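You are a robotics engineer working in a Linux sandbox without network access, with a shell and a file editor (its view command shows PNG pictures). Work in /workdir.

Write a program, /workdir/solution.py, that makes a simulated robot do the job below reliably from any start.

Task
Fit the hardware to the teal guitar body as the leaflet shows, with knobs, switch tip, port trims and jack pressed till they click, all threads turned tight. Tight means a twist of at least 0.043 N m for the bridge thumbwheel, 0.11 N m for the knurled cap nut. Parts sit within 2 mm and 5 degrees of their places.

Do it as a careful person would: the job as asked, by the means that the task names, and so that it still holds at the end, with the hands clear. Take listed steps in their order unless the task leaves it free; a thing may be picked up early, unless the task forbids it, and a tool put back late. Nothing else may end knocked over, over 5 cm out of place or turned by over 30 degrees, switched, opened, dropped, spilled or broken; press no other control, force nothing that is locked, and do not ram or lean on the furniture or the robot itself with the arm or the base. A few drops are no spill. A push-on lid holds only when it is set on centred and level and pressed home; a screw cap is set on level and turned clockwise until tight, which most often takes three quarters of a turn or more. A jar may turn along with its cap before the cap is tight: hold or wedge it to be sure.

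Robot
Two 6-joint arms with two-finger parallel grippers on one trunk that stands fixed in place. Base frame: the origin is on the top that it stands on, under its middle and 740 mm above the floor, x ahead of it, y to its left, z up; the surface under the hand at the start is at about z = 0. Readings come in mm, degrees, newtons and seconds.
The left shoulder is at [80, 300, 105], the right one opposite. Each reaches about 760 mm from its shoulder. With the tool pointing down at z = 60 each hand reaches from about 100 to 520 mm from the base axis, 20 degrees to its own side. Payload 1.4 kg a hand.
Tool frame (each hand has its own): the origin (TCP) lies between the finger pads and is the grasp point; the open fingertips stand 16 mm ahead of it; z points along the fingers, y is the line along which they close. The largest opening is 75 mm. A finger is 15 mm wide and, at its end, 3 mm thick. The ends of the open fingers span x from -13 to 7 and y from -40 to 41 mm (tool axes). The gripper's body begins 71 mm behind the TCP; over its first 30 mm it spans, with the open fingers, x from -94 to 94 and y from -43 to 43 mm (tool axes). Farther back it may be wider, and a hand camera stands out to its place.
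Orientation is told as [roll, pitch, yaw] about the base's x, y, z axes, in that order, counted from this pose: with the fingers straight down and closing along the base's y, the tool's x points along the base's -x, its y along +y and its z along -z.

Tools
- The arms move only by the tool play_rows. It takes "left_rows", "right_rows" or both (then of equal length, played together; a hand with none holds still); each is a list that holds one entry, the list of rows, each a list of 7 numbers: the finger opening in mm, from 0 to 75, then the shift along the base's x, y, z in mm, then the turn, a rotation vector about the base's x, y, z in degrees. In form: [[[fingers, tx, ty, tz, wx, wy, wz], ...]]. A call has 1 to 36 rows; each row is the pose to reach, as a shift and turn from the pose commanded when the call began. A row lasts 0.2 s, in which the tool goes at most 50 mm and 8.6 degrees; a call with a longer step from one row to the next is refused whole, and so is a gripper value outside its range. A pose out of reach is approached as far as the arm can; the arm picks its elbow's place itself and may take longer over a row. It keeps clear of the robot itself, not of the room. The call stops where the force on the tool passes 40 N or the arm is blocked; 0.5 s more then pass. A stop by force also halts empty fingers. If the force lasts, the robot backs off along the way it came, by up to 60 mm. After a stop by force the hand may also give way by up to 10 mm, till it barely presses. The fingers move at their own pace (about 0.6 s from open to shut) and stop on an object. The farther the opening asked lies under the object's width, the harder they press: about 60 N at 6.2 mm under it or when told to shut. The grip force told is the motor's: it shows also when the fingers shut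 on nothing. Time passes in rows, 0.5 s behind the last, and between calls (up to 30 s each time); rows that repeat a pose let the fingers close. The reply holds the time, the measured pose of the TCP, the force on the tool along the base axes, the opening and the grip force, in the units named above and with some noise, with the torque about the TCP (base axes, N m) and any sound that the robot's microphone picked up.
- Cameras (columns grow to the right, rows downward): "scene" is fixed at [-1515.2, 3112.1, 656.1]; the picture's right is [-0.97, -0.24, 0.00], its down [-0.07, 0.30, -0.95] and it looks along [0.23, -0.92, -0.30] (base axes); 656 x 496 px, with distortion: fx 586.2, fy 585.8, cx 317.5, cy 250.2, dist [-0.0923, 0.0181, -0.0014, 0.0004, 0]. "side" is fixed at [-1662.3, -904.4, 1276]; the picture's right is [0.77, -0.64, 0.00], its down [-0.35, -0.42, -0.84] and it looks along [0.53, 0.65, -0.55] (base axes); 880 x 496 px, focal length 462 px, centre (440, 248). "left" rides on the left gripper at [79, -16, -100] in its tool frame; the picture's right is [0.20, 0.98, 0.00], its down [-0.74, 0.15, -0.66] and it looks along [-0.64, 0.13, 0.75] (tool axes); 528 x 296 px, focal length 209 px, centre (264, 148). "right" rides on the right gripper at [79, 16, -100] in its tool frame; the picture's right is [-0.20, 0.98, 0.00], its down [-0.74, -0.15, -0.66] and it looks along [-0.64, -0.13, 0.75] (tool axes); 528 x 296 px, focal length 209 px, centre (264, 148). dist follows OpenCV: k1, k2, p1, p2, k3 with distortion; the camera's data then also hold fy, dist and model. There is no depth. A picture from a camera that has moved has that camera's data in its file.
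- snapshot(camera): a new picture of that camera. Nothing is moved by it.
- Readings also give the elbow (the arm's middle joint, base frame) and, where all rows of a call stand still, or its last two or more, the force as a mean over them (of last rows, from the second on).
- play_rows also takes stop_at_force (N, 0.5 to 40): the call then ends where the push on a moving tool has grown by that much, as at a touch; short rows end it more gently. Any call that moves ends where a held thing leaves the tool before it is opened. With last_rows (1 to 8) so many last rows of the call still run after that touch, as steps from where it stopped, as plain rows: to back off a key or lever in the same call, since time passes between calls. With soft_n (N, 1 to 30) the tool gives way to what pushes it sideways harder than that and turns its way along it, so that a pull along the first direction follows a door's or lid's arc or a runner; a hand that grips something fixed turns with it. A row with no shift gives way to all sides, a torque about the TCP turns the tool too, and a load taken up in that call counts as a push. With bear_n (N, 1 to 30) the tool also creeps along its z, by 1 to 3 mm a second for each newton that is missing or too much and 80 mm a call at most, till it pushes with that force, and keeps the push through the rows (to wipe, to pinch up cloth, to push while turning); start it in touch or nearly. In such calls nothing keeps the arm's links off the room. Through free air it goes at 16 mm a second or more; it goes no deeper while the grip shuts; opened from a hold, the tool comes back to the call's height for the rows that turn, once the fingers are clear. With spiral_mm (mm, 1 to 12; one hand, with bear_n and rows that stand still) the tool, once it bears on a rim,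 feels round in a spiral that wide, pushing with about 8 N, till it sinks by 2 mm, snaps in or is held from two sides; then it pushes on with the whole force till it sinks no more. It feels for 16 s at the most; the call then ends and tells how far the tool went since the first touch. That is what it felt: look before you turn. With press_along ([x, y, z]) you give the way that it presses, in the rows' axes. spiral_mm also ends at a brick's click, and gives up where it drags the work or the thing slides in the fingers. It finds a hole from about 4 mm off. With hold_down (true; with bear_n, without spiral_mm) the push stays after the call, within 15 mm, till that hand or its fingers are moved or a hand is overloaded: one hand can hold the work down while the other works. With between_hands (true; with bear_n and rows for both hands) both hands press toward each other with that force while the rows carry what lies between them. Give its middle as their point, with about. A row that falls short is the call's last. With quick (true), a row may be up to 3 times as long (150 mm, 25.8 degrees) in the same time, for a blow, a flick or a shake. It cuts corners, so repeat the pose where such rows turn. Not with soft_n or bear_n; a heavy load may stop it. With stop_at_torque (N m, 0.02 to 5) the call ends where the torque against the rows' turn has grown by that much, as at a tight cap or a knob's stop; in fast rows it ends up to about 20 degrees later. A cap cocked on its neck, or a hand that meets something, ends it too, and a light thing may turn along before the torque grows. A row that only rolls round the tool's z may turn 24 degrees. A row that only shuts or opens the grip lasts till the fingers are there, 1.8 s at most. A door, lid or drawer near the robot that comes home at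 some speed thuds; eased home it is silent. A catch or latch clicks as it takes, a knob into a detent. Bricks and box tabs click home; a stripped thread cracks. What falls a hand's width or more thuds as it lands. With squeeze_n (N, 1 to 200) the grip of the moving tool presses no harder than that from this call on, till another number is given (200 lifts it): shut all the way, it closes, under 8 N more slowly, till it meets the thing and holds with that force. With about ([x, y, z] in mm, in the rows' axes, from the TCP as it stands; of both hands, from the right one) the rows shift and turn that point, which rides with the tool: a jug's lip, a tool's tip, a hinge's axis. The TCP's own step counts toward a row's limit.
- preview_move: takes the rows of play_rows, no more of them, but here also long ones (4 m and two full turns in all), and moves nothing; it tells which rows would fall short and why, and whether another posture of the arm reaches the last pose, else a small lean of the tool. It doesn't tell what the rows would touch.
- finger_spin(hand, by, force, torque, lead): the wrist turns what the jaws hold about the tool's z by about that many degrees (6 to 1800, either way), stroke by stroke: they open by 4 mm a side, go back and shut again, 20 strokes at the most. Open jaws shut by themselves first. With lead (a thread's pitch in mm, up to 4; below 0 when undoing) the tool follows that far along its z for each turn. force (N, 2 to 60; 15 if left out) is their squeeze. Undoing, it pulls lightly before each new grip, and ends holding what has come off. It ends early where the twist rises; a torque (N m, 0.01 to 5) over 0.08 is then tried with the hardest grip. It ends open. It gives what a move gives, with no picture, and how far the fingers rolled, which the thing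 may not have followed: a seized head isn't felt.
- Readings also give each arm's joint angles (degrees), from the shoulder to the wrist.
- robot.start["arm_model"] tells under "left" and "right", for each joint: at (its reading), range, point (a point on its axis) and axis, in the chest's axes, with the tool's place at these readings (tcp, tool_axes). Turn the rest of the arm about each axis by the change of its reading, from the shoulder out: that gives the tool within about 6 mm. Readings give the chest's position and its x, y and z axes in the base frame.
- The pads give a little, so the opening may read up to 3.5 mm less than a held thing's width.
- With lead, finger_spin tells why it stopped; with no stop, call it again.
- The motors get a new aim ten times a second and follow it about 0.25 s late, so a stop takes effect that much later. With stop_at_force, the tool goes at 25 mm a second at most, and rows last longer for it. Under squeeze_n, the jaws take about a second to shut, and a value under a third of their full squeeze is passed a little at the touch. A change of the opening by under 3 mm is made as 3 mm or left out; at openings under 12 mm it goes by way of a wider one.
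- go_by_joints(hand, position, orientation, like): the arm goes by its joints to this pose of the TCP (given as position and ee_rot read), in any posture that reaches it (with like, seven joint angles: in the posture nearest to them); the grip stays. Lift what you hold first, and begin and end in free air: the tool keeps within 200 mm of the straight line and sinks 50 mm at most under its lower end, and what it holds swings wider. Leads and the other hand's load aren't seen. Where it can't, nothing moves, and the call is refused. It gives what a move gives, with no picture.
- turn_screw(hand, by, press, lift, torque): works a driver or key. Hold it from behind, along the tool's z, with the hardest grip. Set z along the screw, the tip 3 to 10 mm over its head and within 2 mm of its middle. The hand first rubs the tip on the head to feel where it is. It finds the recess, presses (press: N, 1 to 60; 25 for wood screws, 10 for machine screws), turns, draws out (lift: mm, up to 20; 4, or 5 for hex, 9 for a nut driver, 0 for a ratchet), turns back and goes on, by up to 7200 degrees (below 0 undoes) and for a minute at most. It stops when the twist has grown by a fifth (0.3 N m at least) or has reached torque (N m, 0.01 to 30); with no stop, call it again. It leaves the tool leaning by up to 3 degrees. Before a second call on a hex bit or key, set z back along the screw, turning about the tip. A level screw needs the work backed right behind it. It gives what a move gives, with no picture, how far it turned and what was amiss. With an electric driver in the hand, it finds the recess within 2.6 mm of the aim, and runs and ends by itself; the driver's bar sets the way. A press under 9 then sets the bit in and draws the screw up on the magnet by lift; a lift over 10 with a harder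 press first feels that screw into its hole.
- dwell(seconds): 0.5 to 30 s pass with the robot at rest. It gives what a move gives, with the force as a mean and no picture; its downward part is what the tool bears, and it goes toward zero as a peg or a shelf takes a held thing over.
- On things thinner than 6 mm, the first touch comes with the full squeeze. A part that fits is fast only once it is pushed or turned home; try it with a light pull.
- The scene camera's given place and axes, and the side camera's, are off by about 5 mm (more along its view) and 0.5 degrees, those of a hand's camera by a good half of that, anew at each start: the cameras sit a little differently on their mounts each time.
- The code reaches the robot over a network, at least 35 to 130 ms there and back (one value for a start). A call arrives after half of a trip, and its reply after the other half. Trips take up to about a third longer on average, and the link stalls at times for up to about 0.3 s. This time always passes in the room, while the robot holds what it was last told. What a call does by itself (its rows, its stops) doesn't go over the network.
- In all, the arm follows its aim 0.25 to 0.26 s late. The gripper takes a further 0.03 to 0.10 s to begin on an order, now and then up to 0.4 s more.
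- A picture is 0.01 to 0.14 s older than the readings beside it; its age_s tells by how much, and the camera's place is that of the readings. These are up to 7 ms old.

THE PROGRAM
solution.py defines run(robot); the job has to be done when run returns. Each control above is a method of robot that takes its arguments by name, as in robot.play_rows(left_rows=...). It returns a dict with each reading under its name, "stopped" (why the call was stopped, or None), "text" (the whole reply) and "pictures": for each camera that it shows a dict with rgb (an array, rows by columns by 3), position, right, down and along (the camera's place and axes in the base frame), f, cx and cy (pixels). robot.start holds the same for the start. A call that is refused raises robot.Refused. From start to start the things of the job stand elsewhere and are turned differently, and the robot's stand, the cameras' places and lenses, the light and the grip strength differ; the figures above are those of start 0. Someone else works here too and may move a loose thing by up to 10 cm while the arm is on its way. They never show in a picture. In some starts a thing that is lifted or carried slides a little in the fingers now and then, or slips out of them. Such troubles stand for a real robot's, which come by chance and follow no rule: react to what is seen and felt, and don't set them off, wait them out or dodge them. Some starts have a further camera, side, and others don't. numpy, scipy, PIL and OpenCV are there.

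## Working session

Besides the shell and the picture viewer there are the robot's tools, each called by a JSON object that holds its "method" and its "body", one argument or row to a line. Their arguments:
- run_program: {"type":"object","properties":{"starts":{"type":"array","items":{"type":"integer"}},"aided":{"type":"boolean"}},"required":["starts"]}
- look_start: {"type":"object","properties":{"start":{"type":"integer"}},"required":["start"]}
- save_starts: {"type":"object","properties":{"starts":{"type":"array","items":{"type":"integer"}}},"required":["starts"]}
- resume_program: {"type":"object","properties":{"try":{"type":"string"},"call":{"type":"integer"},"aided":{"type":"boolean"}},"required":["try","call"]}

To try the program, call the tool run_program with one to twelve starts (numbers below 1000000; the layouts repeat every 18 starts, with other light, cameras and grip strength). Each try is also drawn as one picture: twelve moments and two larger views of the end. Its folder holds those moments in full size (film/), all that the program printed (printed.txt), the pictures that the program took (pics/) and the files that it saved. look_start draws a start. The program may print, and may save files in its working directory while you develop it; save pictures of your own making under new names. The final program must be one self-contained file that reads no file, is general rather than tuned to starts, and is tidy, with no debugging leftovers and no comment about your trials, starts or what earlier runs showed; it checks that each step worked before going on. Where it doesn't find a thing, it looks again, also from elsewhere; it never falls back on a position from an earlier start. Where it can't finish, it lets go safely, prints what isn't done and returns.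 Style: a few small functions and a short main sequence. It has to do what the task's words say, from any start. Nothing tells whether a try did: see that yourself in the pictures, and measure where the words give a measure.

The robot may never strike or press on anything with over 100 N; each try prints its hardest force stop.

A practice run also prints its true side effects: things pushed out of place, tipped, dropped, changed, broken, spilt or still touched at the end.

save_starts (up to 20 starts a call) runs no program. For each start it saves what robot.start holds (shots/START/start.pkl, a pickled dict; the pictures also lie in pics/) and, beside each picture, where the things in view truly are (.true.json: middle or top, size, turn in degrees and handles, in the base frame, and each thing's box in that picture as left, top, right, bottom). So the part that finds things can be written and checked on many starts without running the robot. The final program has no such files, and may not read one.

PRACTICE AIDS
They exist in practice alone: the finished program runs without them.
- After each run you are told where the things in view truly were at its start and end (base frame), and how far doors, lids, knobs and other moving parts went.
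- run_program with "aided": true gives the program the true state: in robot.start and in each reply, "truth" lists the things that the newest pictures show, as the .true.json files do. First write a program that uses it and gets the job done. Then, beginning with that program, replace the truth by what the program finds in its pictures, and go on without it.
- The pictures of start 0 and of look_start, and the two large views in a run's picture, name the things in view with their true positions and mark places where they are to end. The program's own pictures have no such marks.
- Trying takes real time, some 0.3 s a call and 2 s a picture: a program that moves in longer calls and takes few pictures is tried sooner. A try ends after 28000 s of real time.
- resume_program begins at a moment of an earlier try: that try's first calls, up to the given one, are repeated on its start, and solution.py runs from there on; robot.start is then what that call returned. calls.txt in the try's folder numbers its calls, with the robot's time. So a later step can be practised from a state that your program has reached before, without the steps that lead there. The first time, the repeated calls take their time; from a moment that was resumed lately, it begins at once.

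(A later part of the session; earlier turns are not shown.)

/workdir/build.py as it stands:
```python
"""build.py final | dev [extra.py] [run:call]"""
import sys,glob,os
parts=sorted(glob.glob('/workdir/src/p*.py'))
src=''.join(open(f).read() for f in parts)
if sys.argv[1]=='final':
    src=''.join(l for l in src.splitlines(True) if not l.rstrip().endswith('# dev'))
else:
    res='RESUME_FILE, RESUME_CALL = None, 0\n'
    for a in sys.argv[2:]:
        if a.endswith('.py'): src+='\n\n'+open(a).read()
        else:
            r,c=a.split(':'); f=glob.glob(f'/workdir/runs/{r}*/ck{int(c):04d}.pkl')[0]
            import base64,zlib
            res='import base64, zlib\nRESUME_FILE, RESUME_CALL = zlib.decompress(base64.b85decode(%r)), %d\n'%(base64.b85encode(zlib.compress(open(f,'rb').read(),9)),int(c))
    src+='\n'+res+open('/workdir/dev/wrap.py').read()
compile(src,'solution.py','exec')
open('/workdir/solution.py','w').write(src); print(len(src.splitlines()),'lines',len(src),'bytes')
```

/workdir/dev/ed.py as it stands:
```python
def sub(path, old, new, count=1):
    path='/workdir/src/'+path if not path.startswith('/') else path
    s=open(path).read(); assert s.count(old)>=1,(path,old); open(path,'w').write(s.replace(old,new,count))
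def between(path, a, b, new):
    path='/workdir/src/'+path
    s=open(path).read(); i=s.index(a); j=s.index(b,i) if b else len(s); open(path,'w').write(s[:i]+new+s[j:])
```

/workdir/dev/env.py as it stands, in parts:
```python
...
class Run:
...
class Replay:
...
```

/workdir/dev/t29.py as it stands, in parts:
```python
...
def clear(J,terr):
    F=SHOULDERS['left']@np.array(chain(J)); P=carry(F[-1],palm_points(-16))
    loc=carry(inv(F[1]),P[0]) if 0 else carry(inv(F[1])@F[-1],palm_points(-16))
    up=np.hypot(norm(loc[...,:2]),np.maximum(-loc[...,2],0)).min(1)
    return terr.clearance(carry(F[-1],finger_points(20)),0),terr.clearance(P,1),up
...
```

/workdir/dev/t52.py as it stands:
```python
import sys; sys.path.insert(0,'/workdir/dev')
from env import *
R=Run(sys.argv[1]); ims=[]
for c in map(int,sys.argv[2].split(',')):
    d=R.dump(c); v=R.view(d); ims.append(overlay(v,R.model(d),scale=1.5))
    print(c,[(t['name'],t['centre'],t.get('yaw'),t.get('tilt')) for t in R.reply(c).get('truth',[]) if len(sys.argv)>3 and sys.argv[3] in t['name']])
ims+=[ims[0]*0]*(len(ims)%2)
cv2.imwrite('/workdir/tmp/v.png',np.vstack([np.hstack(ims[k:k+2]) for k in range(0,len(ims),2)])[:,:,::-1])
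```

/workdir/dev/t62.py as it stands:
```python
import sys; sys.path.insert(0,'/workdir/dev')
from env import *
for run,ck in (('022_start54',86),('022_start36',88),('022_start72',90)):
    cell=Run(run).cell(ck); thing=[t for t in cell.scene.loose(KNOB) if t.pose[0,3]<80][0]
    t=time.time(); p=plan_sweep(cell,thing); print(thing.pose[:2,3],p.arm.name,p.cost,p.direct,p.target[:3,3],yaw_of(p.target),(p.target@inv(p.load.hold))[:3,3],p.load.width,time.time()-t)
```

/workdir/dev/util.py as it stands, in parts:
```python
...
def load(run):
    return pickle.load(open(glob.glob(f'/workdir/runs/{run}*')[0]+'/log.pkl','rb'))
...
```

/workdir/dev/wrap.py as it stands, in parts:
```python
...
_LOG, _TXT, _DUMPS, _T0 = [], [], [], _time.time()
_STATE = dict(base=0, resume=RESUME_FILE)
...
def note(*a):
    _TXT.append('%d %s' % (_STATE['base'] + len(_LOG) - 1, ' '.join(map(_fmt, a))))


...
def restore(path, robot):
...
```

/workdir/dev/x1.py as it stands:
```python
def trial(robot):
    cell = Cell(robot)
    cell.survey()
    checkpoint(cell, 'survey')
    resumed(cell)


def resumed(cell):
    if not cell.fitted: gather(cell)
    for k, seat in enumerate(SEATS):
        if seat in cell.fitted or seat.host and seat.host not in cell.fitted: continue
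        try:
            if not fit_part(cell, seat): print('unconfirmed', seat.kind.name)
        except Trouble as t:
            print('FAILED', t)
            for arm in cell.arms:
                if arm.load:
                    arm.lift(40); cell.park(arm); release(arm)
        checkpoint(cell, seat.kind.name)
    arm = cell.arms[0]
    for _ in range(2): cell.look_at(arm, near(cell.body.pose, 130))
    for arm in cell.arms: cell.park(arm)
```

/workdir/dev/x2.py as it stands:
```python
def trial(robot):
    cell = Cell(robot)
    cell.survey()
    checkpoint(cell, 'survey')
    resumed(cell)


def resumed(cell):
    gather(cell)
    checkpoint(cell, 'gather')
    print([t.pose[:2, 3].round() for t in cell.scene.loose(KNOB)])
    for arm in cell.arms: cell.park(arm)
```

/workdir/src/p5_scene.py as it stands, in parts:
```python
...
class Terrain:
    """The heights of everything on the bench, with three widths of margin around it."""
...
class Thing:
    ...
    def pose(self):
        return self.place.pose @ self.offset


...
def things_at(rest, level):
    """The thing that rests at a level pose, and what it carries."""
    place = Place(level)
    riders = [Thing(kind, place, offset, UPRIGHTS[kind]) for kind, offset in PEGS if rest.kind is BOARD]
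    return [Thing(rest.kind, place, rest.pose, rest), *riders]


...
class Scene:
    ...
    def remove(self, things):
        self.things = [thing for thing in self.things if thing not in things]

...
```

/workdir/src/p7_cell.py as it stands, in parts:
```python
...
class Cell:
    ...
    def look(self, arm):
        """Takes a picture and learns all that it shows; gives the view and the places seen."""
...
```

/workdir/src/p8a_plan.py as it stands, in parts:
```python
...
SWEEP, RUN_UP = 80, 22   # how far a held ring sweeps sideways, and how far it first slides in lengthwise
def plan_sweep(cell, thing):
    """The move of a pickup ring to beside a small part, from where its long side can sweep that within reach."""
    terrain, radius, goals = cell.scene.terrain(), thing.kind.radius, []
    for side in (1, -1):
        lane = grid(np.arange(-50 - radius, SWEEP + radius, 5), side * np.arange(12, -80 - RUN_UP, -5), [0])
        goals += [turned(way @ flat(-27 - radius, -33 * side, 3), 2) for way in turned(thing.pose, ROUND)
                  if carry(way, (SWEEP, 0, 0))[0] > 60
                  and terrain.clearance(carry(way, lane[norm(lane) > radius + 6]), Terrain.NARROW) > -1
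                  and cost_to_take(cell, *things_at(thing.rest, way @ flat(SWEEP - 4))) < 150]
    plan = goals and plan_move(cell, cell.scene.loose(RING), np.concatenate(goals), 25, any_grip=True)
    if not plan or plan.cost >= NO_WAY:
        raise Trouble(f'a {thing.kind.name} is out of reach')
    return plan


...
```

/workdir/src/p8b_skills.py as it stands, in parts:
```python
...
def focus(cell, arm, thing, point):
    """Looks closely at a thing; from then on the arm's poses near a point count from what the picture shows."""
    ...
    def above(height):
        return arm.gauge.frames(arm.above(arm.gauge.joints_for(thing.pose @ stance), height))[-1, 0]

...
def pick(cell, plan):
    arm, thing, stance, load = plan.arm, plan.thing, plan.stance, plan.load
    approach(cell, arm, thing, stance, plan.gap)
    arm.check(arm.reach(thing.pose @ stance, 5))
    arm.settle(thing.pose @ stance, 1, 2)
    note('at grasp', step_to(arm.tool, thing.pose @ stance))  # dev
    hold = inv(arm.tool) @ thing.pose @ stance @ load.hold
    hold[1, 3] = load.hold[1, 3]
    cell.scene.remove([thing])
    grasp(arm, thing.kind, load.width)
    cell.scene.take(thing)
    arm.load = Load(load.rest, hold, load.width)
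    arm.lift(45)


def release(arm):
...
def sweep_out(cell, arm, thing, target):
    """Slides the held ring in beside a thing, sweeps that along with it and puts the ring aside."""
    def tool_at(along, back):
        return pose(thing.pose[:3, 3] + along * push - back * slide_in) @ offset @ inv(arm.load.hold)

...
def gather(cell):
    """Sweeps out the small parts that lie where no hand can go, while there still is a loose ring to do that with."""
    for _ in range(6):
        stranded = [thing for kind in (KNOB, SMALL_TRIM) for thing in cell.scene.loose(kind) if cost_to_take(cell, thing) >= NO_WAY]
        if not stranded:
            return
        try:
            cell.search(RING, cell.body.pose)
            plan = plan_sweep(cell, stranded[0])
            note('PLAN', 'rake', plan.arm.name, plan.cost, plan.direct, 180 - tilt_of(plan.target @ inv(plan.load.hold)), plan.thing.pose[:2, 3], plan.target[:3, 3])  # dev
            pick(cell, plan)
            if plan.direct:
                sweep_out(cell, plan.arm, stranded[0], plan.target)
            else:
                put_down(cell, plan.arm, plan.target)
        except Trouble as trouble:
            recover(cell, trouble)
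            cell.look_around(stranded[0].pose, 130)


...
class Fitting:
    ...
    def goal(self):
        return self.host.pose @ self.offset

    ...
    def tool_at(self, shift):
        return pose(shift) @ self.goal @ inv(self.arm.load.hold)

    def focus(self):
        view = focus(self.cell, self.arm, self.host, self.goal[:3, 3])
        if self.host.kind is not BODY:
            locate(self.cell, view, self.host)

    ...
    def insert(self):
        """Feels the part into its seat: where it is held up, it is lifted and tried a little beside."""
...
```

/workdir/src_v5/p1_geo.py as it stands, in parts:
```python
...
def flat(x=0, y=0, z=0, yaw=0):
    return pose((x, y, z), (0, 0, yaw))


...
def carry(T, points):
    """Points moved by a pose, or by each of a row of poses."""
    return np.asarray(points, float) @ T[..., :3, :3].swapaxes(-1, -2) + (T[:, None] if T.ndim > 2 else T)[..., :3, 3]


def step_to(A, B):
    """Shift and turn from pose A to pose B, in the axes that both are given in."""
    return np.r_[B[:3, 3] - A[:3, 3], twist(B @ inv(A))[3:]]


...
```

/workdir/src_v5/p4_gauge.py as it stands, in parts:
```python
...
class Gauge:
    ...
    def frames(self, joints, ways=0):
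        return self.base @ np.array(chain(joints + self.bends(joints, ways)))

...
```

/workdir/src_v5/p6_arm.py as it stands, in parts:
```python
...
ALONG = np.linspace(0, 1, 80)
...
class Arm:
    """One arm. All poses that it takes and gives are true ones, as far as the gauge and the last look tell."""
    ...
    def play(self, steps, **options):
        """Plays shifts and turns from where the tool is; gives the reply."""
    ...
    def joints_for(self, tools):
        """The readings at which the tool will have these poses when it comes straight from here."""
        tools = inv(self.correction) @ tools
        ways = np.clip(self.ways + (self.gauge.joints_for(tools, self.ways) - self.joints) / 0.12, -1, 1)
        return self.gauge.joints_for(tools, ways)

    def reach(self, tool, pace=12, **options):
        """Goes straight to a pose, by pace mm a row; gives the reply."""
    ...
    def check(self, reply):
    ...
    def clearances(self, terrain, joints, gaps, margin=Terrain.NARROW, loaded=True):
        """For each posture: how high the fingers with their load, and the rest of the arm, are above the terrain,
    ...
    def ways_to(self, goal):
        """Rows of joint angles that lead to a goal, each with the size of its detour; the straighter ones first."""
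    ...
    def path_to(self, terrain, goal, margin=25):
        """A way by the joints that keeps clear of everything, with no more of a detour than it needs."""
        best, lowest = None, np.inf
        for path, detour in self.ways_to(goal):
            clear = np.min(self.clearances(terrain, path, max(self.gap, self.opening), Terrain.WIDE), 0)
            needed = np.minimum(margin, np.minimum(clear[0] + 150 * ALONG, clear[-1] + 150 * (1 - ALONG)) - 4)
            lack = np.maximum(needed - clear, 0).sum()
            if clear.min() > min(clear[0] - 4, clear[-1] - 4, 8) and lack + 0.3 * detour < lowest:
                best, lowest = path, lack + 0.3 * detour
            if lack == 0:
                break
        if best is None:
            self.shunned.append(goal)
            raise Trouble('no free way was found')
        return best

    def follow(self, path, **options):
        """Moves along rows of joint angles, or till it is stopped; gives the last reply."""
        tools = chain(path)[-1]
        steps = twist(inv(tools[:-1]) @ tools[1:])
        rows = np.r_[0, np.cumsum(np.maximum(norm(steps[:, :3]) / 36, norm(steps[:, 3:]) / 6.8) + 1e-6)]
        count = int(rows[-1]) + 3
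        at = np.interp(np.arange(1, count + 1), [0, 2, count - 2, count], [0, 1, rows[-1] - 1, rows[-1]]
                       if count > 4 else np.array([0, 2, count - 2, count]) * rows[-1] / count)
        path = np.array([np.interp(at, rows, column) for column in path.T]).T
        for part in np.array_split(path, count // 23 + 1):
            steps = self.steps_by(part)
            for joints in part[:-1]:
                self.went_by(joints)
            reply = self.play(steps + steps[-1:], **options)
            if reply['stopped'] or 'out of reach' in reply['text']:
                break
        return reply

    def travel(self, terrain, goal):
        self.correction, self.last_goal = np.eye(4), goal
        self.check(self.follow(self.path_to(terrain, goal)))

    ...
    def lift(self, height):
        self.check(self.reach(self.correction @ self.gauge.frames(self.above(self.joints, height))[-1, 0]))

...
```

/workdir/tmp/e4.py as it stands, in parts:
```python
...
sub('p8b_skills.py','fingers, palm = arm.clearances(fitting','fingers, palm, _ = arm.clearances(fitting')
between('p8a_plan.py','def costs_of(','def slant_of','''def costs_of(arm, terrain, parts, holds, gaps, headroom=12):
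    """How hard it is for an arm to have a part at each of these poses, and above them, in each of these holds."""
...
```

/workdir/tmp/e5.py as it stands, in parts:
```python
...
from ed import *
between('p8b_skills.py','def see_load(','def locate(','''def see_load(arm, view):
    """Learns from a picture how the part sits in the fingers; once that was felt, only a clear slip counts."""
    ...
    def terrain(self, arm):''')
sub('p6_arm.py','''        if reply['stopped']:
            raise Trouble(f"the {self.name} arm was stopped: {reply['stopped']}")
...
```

```bash
cd /workdir; cat > dev/t65.py <<'E'
import sys; sys.path.insert(0,'/workdir/dev')
from env import *
import env
R=Run('024_start54'); rp=Replay.__new__(Replay); rp.R=R; rp.i=86; rp.start={}
cell=restore('/workdir/runs/022_start54/ck0086.pkl',rp); _STATE['base']=86; _LOG[:]=[None]
old=Arm.path_to
def pt(self,terrain,goal,margin=25):
    p=old(self,terrain,goal,margin)
    c=np.array(self.clearances(terrain,p,max(self.gap,self.opening),Terrain.WIDE))
    print(self.name,self.joints.round(),goal.round()); print(np.minimum(c[:,::4],999).round().astype(int)); print(self.gauge.frames(p)[-1][::4,:3,3].T.round())
    if self.load:
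        for k,(path,d) in enumerate(self.ways_to(goal)):
            c=np.array(self.clearances(terrain,path,max(self.gap,self.opening),Terrain.WIDE)); print(round(d),c.min(1).round(),c.argmin(1),c[:,0].round(),c[:,-1].round())
            if k>8: break
        raise SystemExit
    return p
Arm.path_to=pt
gather(cell)
E
python3 dev/t65.py; python3 dev/t52.py 024_start54 97,117,125,139
```

```text
right [-51.  29.  54.  80.  11.  -6.] [-53.  43.  59.  77.  -5.  44.]
[[156 150 144 139 133 127 122 108 103  98  92  86  81  75  70  65  60  54  49  44]
 [210 207 201 197 192 197 192 187 182 177 171 165 159 154 148 143 138 132 127 122]
 [240 237 234 231 229 226 224 222 220 218 216 214 213 212 210 209 208 208 207 207]]
[[ 343.  340.  337.  333.  330.  327.  323.  320.  317.  313.  310.  307.  303.  300.  297.  294.  290.  287.  284.  281.]
 [-591. -595. -599. -602. -606. -610. -614. -617. -621. -624. -628. -632. -635. -638. -642. -645. -649. -652. -655. -658.]
 [ 176.  169.  163.  157.  151.  145.  139.  133.  128.  122.  116.  111.  106.  100.   95.   90.   85.   80.   75.   70.]]
right [-53.  44.  59.  77.  -5.  44.] [ 85.  24.  93.  63.  15. -85.]
[[ 35  34   0  33   1  15  -4  -4  -3  -3  -3  -3 -15 -24 -19  -4  -1  34  34  33]
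 [113 115 117  85  88 101 103  85  85  84  82  80  64  59  54  56  49  67  65 101]
 [204 206 209 214 220 228 231 227 224 222 210 196 183 171 133 115  78  48  36  32]]
[[ 278.  321.  359.  390.  415.  433.  444.  447.  444.  434.  417.  393.  364.  330.  291.  249.  203.  156.  107.   58.]
 [-660. -622. -580. -533. -483. -430. -376. -322. -268. -215. -165. -117.  -74.  -34.   -0.   28.   50.   66.   76.   79.]
 [  62.   61.   61.   61.   60.   60.   59.   59.   58.   58.   58.   57.   57.   56.   56.   55.   55.   54.   54.   53.]]
0 [ -24. -682.    6.] [52 79 79] [ 35. 113. 204.] [  14. -682.    6.]
5 [   6. -682.    6.] [47 79 79] [ 35. 113. 204.] [  14. -682.    6.]
10 [  14. -682.    6.] [79 79 79] [ 35. 113. 204.] [  14. -682.    6.]
16 [  14. -682.    6.] [79 79 78] [ 35. 113. 204.] [  14. -682.    6.]
24 [  14. -682.   -5.] [79 79 63] [ 35. 113. 204.] [  14. -682.    6.]
35 [  14. -682.  -25.] [79 79 63] [ 35. 113. 204.] [  14. -682.    6.]
50 [  14. -682.  -25.] [79 79 66] [ 35. 113. 204.] [  14. -682.    6.]
20 [-805. -716.  -17.] [70 62 70] [ 35. 113. 204.] [  14. -682.    6.]
23 [  14. -682.    6.] [79 79 79] [ 35. 113. 204.] [  14. -682.    6.]
24 [-752. -682.  -27.] [72 79 62] [ 35. 113. 204.] [  14. -682.    6.]
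97 []
117 []
125 []
139 []
```

View /workdir/tmp/v.png

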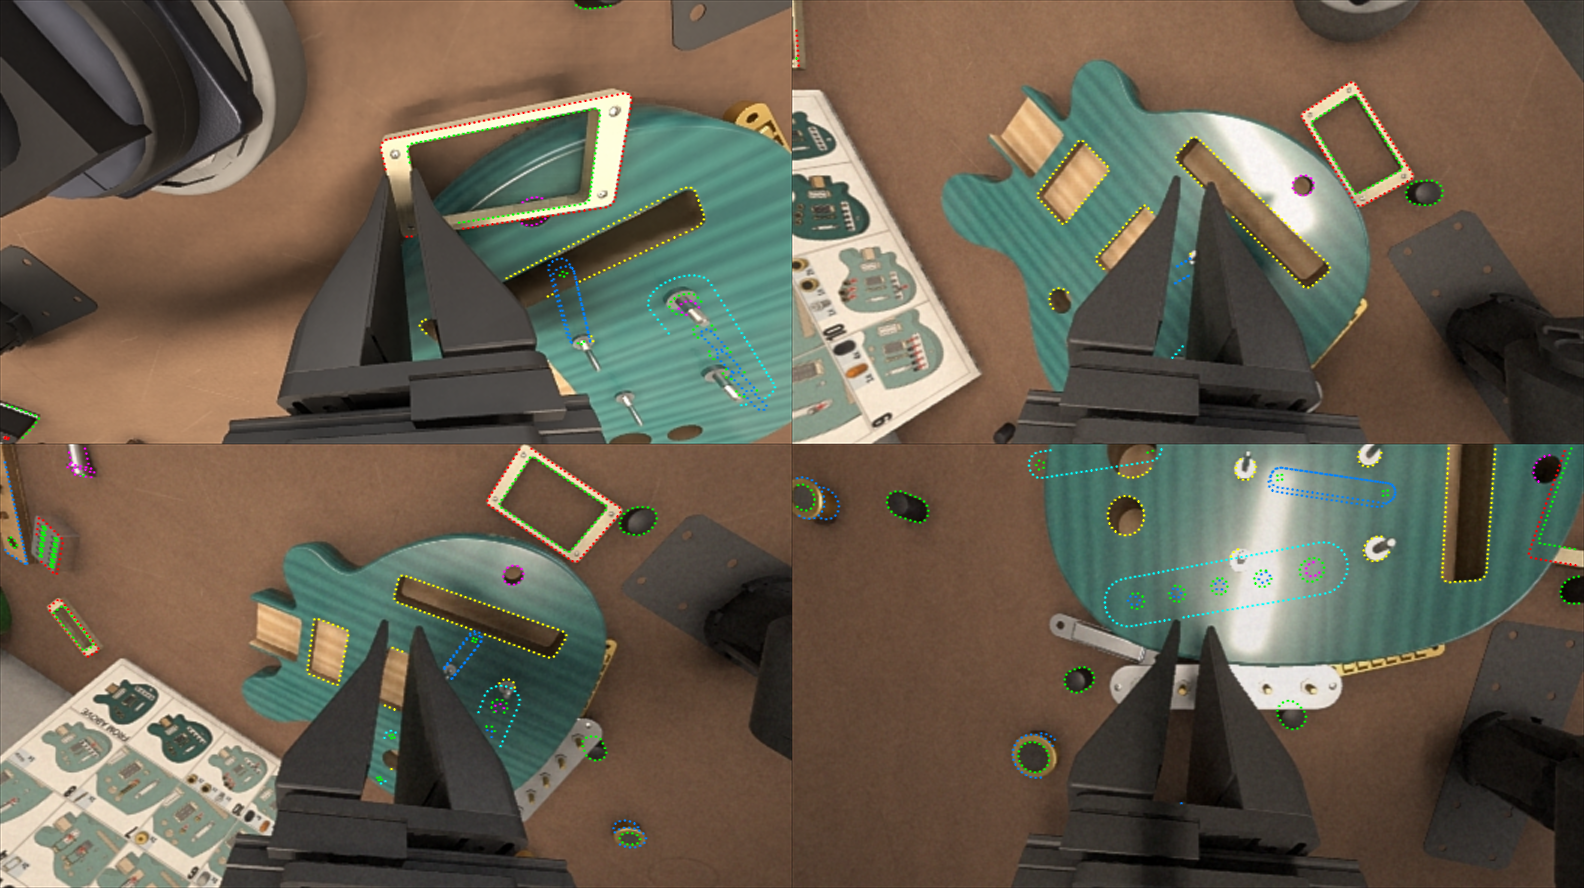

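```bash
cd /workdir; cat > tmp/e1.py <<'E'
import sys; sys.path.insert(0,'/workdir/dev')
from ed import *
between('p6_arm.py','''            clear = np.min(self.clearances(terrain, path, max(self.gap''','''                best, lowest = path, lack''','''            clear = np.array(self.clearances(terrain, path, max(self.gap, self.opening), Terrain.WIDE))
            first, last = clear[:, :1] - 4, clear[:, -1:] - 4
            needed = np.minimum(margin, np.minimum(first.clip(-4) + 150 * ALONG, last.clip(-4) + 150 * (1 - ALONG)))
            lack = (needed - clear).clip(0, 60).sum()
            if (clear > np.minimum(first, last).clip(None, 8)).all() and lack + 0.3 * detour < lowest:
''')
sub('p6_arm.py','reply = self.play(steps + steps[-1:], **options)','reply = self.play([steps[0] / 2, *steps, steps[-1]], **options)')
sub('p8a_plan.py','way @ flat(-27 - radius, -33 * side, 3)','way @ flat(-27 - radius, (-33 - RUN_UP) * side, 3)')
between('p8b_skills.py','''    def tool_at(along, back):''','''    arm.lift(45)
    cell.look(arm)
    put_down''','''    def tool_at(along, inward):
        return pose(thing.pose[:3, 3] + along * push + inward * run_up) @ offset @ inv(arm.load.hold)

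    offset, signs = pose(-thing.pose[:3, 3]) @ target, np.sign(carry(inv(target), thing.pose[:3, 3]))
    push, run_up = SWEEP * signs[0] * target[:3, 0], RUN_UP * signs[1] * target[:3, 1]
    cell.travel(arm, arm.above(arm.gauge.joints_for(tool_at(0, 0)), 30))
    cell.look(arm)
    for height in (10, 0):
        focus(cell, arm, thing, thing.pose[:3, 3])
        arm.check(arm.reach(flat(z=height) @ tool_at(0, 0)))
    note('SWEEP', step_to(tool_at(0, 0), arm.tool), push)  # dev
    cell.scene.remove([thing])
    cell.scene.things += things_at(thing.rest, pose(0.95 * push) @ thing.pose)
    for along, inward in ((0, 1), (1, 1), (0.93, 0)):
        arm.check(arm.reach(tool_at(along, inward), 6))
''')
E
python3 tmp/e1.py; python3 dev/t62.py; python3 dev/t65.py | tail -16
```

```text
[ 54.07 173.42] right 252.8485608701908 False [ 168. -684.    0.] 180.0 [ 168. -684.   18.] 46 2.9403622150421143
[ 47.88 177.08] right 221.7425047127666 False [132.  72.   0.] 29.999999999999996 [132.  72.  18.] 46 3.086423873901367
[ 53.56 174.57] right 241.31871529939207 False [132.  72.   0.] 59.99999999999999 [132.  72.  18.] 46 2.372985363006592
right [-51.  29.  54.  80.  11.  -6.] [-60.  34.  72.  72.   2. -38.]
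[[153 148 135 129 124 119 113 108 103  98 100  95  90  85  72  67  62  57  52  47]
 [210 207 203 200 196 191 187 184 176 172 167 163 158 153 148 144 143 138 133 128]
 [240 237 234 230 227 224 221 218 214 211 208 205 202 198 195 192 189 186 182 179]]
[[ 343.  340.  337.  335.  332.  329.  326.  323.  320.  317.  313.  310.  307.  304.  300.  297.  293.  290.  286.  283.]
 [-591. -593. -595. -597. -598. -600. -601. -603. -604. -606. -607. -608. -609. -610. -611. -612. -613. -614. -614. -615.]
 [ 176.  170.  165.  159.  153.  148.  142.  137.  131.  126.  120.  115.  109.  104.   98.   93.   87.   82.   76.   71.]]
Mishap: the right hand is held up.
right [-53.  50.  59.  77.  -5.  44.] [55. 26. 70. 76. 23. 37.]
[[ -6   8  24  47  64  79  80  89  88 118  88  96 103 110 114 111  90  91  91  81]
 [ 66  82 100 119 139 143 137 158 167 169 165 172 176 180 180 173 162 159 149 130]
 [194 198 203 210 218 228 239 250 252 249 245 242 238 235 228 213 180 153 134 194]]
[[ 275.  281.  298.  321.  350.  381.  410.  436.  455.  465.  466.  456.  437.  411.  380.  349.  319.  292.  272.  260.]
 [-655. -653. -644. -628. -602. -568. -524. -473. -415. -353. -289. -227. -168. -116.  -72.  -36.   -7.   13.   27.   35.]
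 [  19.   33.   48.   64.   80.   96.  111.  120.  127.  135.  143.  151.  158.  165.  169.  166.  162.  155.  147.  137.]]Traceback (most recent call last):
  File "/workdir/src/p8b_skills.py", line 173, in gather
    pick(cell, plan)
    ~~~~^^^^^^^^^^^^
  File "/workdir/src/p8b_skills.py", line 87, in pick
    approach(cell, arm, thing, stance, plan.gap)
    ~~~~~~~~^^^^^^^^^^^^^^^^^^^^^^^^^^^^^^^^^^^^
  File "/workdir/src/p8b_skills.py", line 75, in approach
    arm.settle(above(top), 1.3)
    ~~~~~~~~~~^^^^^^^^^^^^^^^^^
  File "/workdir/src/p6_arm.py", line 183, in settle
    raise Trouble(f'the {self.name} hand is held up')
env.Trouble: the right hand is held up

During handling of the above exception, another exception occurred:

Traceback (most recent call last):
  File "/workdir/dev/t65.py", line 18, in <module>
    gather(cell)
    ~~~~~~^^^^^^
  File "/workdir/src/p8b_skills.py", line 180, in gather
    cell.look_around(stranded[0].pose, 130)
    ~~~~~~~~~~~~~~~~^^^^^^^^^^^^^^^^^^^^^^^
  File "/workdir/src/p7_cell.py", line 145, in look_around
    self.sweep(arm, near(around, radius), 4, done)
    ~~~~~~~~~~^^^^^^^^^^^^^^^^^^^^^^^^^^^^^^^^^^^^
  File "/workdir/src/p7_cell.py", line 108, in sweep
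    if done() or not self.look_at(arm, self.unseen * wanted, least):
                     ~~~~~~~~~~~~^^^^^^^^^^^^^^^^^^^^^^^^^^^^^^^^^^
  File "/workdir/src/p7_cell.py", line 92, in look_at
    return self.look_out(arm, self.outlooks[arm][1] @ wanted, least)
           ~~~~~~~~~~~~~^^^^^^^^^^^^^^^^^^^^^^^^^^^^^^^^^^^^^^^^^^^^
  File "/workdir/src/p7_cell.py", line 86, in look_out
    view, _ = self.look(arm)
              ~~~~~~~~~^^^^^
  File "/workdir/src/p7_cell.py", line 65, in look
    view = arm.view()
  File "/workdir/src/p6_arm.py", line 86, in view
    view = View(self.robot.snapshot(camera=self.name)['pictures'][self.name], self.camera)
                ~~~~~~~~~~~~~~~~~~~^^^^^^^^^^^^^^^^^^
  File "/workdir/dev/env.py", line 57, in call
    n,kk,r=s.R.log[s.i-s.R.base]; assert n==name,(s.i,n,name)
                                         ^^^^^^^
AssertionError: (95, 'play_rows', 'snapshot')
```

```bash
cd /workdir; python3 build.py dev dev/x2.py 022_start54:86
```

```text
2288 lines 225691 bytes
```

{"method": "resume_program", "body": {
  "try": "022_start54",
  "call": 86,
  "aided": true
}}

```text
start 54: the program ran to its end; ended at 257 s after 47 calls; force stops 0; side effects: none; picture: runs/025_start54/film.png
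truly, at the start (base frame, mm): open black pickup middle [153.0, -444.0, 12.0], turned 109.0 degrees; covered silver pickup middle [405.0, -410.0, 12.0], turned 73.0 degrees; pickup ring middle [280.0, -615.0, 4.0], turned 174.0 degrees; pickup ring middle [548.0, -402.0, 4.0], turned -38.0 degrees; gold bridge middle [235.0, 129.0, 6.0], turned -91.0 degrees; silver tailpiece middle [409.0, 131.0, 6.0], turned -75.0 degrees; control panel middle [301.0, 213.0, 18.0], turned 19.0 degrees; black knob middle [402.0, 300.0, 9.0], turned -96.0 degrees; knurled cap nut middle [326.0, -493.0, 27.0], turned -88.0 degrees; knurled cap nut middle [366.0, -492.0, 27.0], turned -88.0 degrees; amber switch tip middle [406.0, -491.0, 29.0], turned -88.0 degrees; jack socket middle [270.0, -361.0, 10.0], turned -105.0 degrees; large port trim middle [432.0, 372.0, 8.0], turned 90.0 degrees; peg board middle [346.0, -493.0, 13.0], turned -88.0 degrees; teal guitar body middle [358.0, -99.0, 29.0], turned -90.0 degrees; hardware leaflet middle [644.0, -100.0, 133.0], turned -90.0 degrees
truly, at the end (base frame, mm): open black pickup middle [153.0, -444.0, 12.0], turned 109.0 degrees; covered silver pickup middle [405.0, -410.0, 12.0], turned 73.0 degrees; pickup ring middle [127.0, 73.0, 4.0], turned -30.0 degrees; pickup ring middle [548.0, -402.0, 4.0], turned -38.0 degrees; gold bridge middle [235.0, 129.0, 6.0], turned -91.0 degrees; silver tailpiece middle [409.0, 131.0, 6.0], turned -75.0 degrees; control panel middle [301.0, 213.0, 18.0], turned 19.0 degrees; jack socket middle [270.0, -361.0, 10.0], turned -105.0 degrees; large port trim middle [432.0, 372.0, 8.0], turned 90.0 degrees; peg board middle [346.0, -493.0, 13.0], turned -88.0 degrees
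[array([562., 183.]), array([234., 298.]), array([408., 299.]), array([130., 176.])]
```

```bash
cd /workdir; grep -vE " (sight|cand|unmatched|fingers|push) " runs/025_start54/log.txt | cut -c1-200 | head -70
```

```text
86 PLAN rake right 252.8 False 0.00 [279.8 -614.9] [168.0 -684.0 0.00]
88 look right [-60.4 33.1 73.5 71.6 2.64 -38.3] [1.13 0.17] 1
90 focus 0.99 428 [-0.42 -0.54 -0.00 0.03 -0.00 -0.06]
91 at grasp [-0.13 -0.41 0.13 0.13 0.05 0.15]
92 gripped 44.9 46 [1.70 -2.50 2.80]
95 look right [-77.1 40.3 63.3 74.4 2.02 -15.9] [1.44 0.18] 0
95 load False 0.75 371 [0.45 -0.09 -0.08 -0.13 -0.38 -0.00]
100 put down [167.8 -683.4 -1.32] 0.13 [0.10 -4.00 7.20]
102 PLAN rake right 191.9 True 10.0 [167.8 -683.4] [19.8 117.1 3.00]
104 look right [-87.4 17.6 97.5 62.6 12.7 -94.6] [1.34 0.20] 3
106 focus 1.00 485 [1.82 0.63 0.15 0.01 0.01 0.27]
108 at grasp [-0.15 0.48 -0.81 -0.00 0.05 0.08]
109 gripped 9.00 10 [-0.80 0.00 0.90]
113 look right [83.3 24.7 91.9 63.3 14.2 -83.4] [0.95 0.14] 1
114 load False 0.93 475 [-0.43 0.23 -0.04 -0.09 -0.11 0.00]
114 focus 1.00 33 [0.95 0.15 -0.03 0.00 -0.00 0.02]
116 load False 0.94 474 [0.01 0.00 -0.03 0.01 -0.08 0.00]
116 focus 1.00 51 [1.74 -0.08 0.00 0.00 0.00 0.05]
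117 SWEEP [-0.41 -1.49 -0.85 -0.19 -0.02 -0.00] [79.9 3.12 -0.00]
122 look right [72.1 29.3 82.3 70.7 14.1 -71.6] [0.78 0.13] 2
124 look right [66.9 10.8 109.4 57.7 14.1 -99.1] [0.76 0.13] 2
124 load False 0.92 474 [0.01 -0.03 -0.03 0.01 -0.06 -0.01]
129 put down [131.0 72.9 0.20] 0.64 [1.20 -1.30 3.50]
131 CHECKPOINT gather real 117 cpu 14
131 PRINT ([562.0 183.0] [234.0 298.0] [408.0 299.0] [130.0 176.0])
133 END real 127 cpu 14
```

```bash
cd /workdir; cp -r src src_v6; cat dev/slips.py; ls runs; for b in 014 015 016 017 018 019 020; do python3 dev/slips.py $b 2>/dev/null | cut -c1-220; done | head -80
```

```text
import sys; sys.path.insert(0,'/workdir/dev')
from env import *
for dd in sorted(d for p in sys.argv[1:] for d in glob.glob(f'/workdir/runs/{p}_*')):
    if 'left the tool' not in open(dd+'/log.txt').read(): continue
    R=Run(os.path.basename(dd))
    for i,(n,k,r) in enumerate(R.log):
        if 'left the tool' in str(r.get('stopped')):
            h='left' if 'left_rows' in k else 'right'
            g=max(j for j in range(i) if R.log[j][1].get('squeeze_n')==60)
            name=[l for l in open(dd+'/log.txt') if ' PLAN ' in l and int(l.split()[0])<=i+R.base][-1].split(' PLAN ')[1].split(' left')[0].split(' right')[0]
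            p=np.array(r[h+'_position']); print(dd[-11:],i+R.base,name,r['stopped'][:18],'calls after grasp',i-g,'time %.1f'%(r['time']-R.log[g][2]['time']),'grasp at',np.round(R.log[g][2][h+'_position']),'tool',p.round(),'gap',r[h+'_finger_gap'],r.get('heard'))
            out=[]
            for j in range(i,min(i+25,len(R.log))):
                ts=[t for t in R.log[j][2].get('truth') or [] if SHORT.get(t['name'])==name and 'centre' in t and norm(np.subtract(t['centre'][:2],p[:2]))<200]
                for t in ts:
                    if (t['centre'],t['tilt']) not in out: out.append((t['centre'],t['tilt']))
            print('     ',out[:3])
002_start1
003_start0
004_start13
005_start13
005_start2
005_start6
006_start2
006_start9
007_start2
007_start20
008_start2
009_start13
009_start2
009_start7
010_start0
010_start4
010_start9
011_start0
012_start0
013_start0
013_start3
013_start9
014_start3
015_start2
015_start3
015_start4
015_start9
016_start0
016_start1
016_start13
016_start17
016_start2
016_start3
016_start4
016_start5
016_start6
016_start7
016_start8
016_start9
017_start10
017_start11
017_start12
017_start14
017_start15
017_start16
018_start18
018_start19
018_start23
018_start24
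018_start25
018_start28
018_start29
018_start30
018_start31
018_start32
018_start33
018_start34
019_start0
019_start18
020_start37
020_start38
020_start39
020_start40
020_start41
020_start42
020_start43
020_start44
020_start45
020_start47
020_start50
020_start53
021_start0
022_start36
022_start54
022_start72
023_start54
024_start54
025_start54
/015_start4 456 cap nut stopped in row 17  calls after grasp 125 time 243.9 grasp at [ 318. -185.   46.] tool [394. 324.  76.] gap 0.0 None
      [([394.0, 312.0, 56.0], 0), ([312.0, 311.0, 92.0], 1), ([310.0, 311.0, 70.0], 2)]
/015_start4 648 thumbwheel stopped in row 17  calls after grasp 72 time 130.5 grasp at [ 243. -196.   45.] tool [383. 250.  62.] gap 0.0 None
      [([389.0, 257.0, 43.0], 0), ([315.0, 256.0, 89.0], 0), ([315.0, 258.0, 65.0], 0)]
/015_start4 733 bridge stopped in row 14  calls after grasp 77 time 135.2 grasp at [ 283. -190.   45.] tool [314. 251.  62.] gap 0.0 None
      [([353.0, 259.0, 93.0], 0), ([352.0, 258.0, 67.0], 1), ([352.0, 258.0, 66.0], 1)]
016_start13 1401 large port trim stopped in row 5 ( calls after grasp 1 time 1.5 grasp at [172.  -2.  27.] tool [173.  -2.  71.] gap 0.0 None
      [([170.0, -8.0, 8.0], 0)]
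016_start17 300 tailpiece stopped in row 5 ( calls after grasp 1 time 1.8 grasp at [586. 570.  22.] tool [586. 569.  69.] gap 0.0 None
      [([591.0, 567.0, 6.0], 0), ([592.0, 567.0, 6.0], 0), ([591.0, 567.0, 51.0], 0)]
/016_start2 1183 jack stopped in row 16  calls after grasp 2 time 5.5 grasp at [ 251. -413.   21.] tool [ 247. -226.   64.] gap 0.0 None
      [([254.0, -227.0, 16.0], 146), ([234.0, -241.0, 10.0], 80), ([234.0, -242.0, 10.0], 80)]
/016_start5 1194 jack stopped in row 5 ( calls after grasp 1 time 1.5 grasp at [175.  43.  30.] tool [175.  46.  74.] gap 0.0 None
      [([192.0, 43.0, 10.0], 84), ([192.0, 45.0, 10.0], 80), ([192.0, 46.0, 52.0], 80)]
018_start18 263 tailpiece stopped in row 5 ( calls after grasp 1 time 1.8 grasp at [408. 134.  19.] tool [409. 133.  63.] gap 0.0 None
      [([408.0, 128.0, 6.0], 0), ([409.0, 128.0, 6.0], 0), ([407.0, 128.0, 48.0], 0)]
018_start28 135 silver pickup stopped in row 5 ( calls after grasp 2 time 3.6 grasp at [ 320. -541.   32.] tool [ 338. -495.  111.] gap 0.0 None
      [([308.0, -521.0, 12.0], 0), ([306.0, -521.0, 54.0], 0), ([336.0, -428.0, 120.0], 10)]
018_start28 231 pickup ring stopped in row 5 ( calls after grasp 4 time 7.1 grasp at [ 578. -587.   12.] tool [ 193. -513.   17.] gap 0.0 None
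      [([197.0, -545.0, 4.0], 0), ([198.0, -544.0, 4.0], 0), ([199.0, -545.0, 49.0], 0)]
018_start28 1116 jack stopped in row 8 ( calls after grasp 2 time 3.6 grasp at [ 266. -644.   24.] tool [ 379. -526.  131.] gap 0.0 thud
      [([377.0, -559.0, 14.0], 110), ([368.0, -566.0, 10.0], 80), ([368.0, -566.0, 10.0], 81)]
018_start31 300 tailpiece stopped in row 4 ( calls after grasp 1 time 1.3 grasp at [353. 223.  20.] tool [352. 223.  62.] gap 0.0 None
      [([353.0, 230.0, 6.0], 0), ([353.0, 229.0, 6.0], 0), ([353.0, 230.0, 48.0], 1)]
018_start31 310 tailpiece stopped in row 1 ( calls after grasp 2 time 2.7 grasp at [354. 223.  19.] tool [355. 222.  64.] gap 0.0 None
      [([365.0, 236.0, 6.0], 180), ([366.0, 236.0, 6.0], 180), ([365.0, 237.0, 50.0], 180)]
018_start31 1203 jack stopped in row 5 ( calls after grasp 1 time 1.6 grasp at [ 369. -547.   21.] tool [ 368. -548.   65.] gap 0.0 None
      [([310.0, -568.0, 12.0], 99), ([296.0, -565.0, 10.0], 80), ([296.0, -565.0, 10.0], 81)]
```

```bash
cd /workdir; sed -i "s/note('PLAN', 'rake'/note('PLAN', 'pickup ring'/" src/p8b_skills.py; python3 build.py dev dev/x1.py
```

```text
2297 lines 111659 bytes
```

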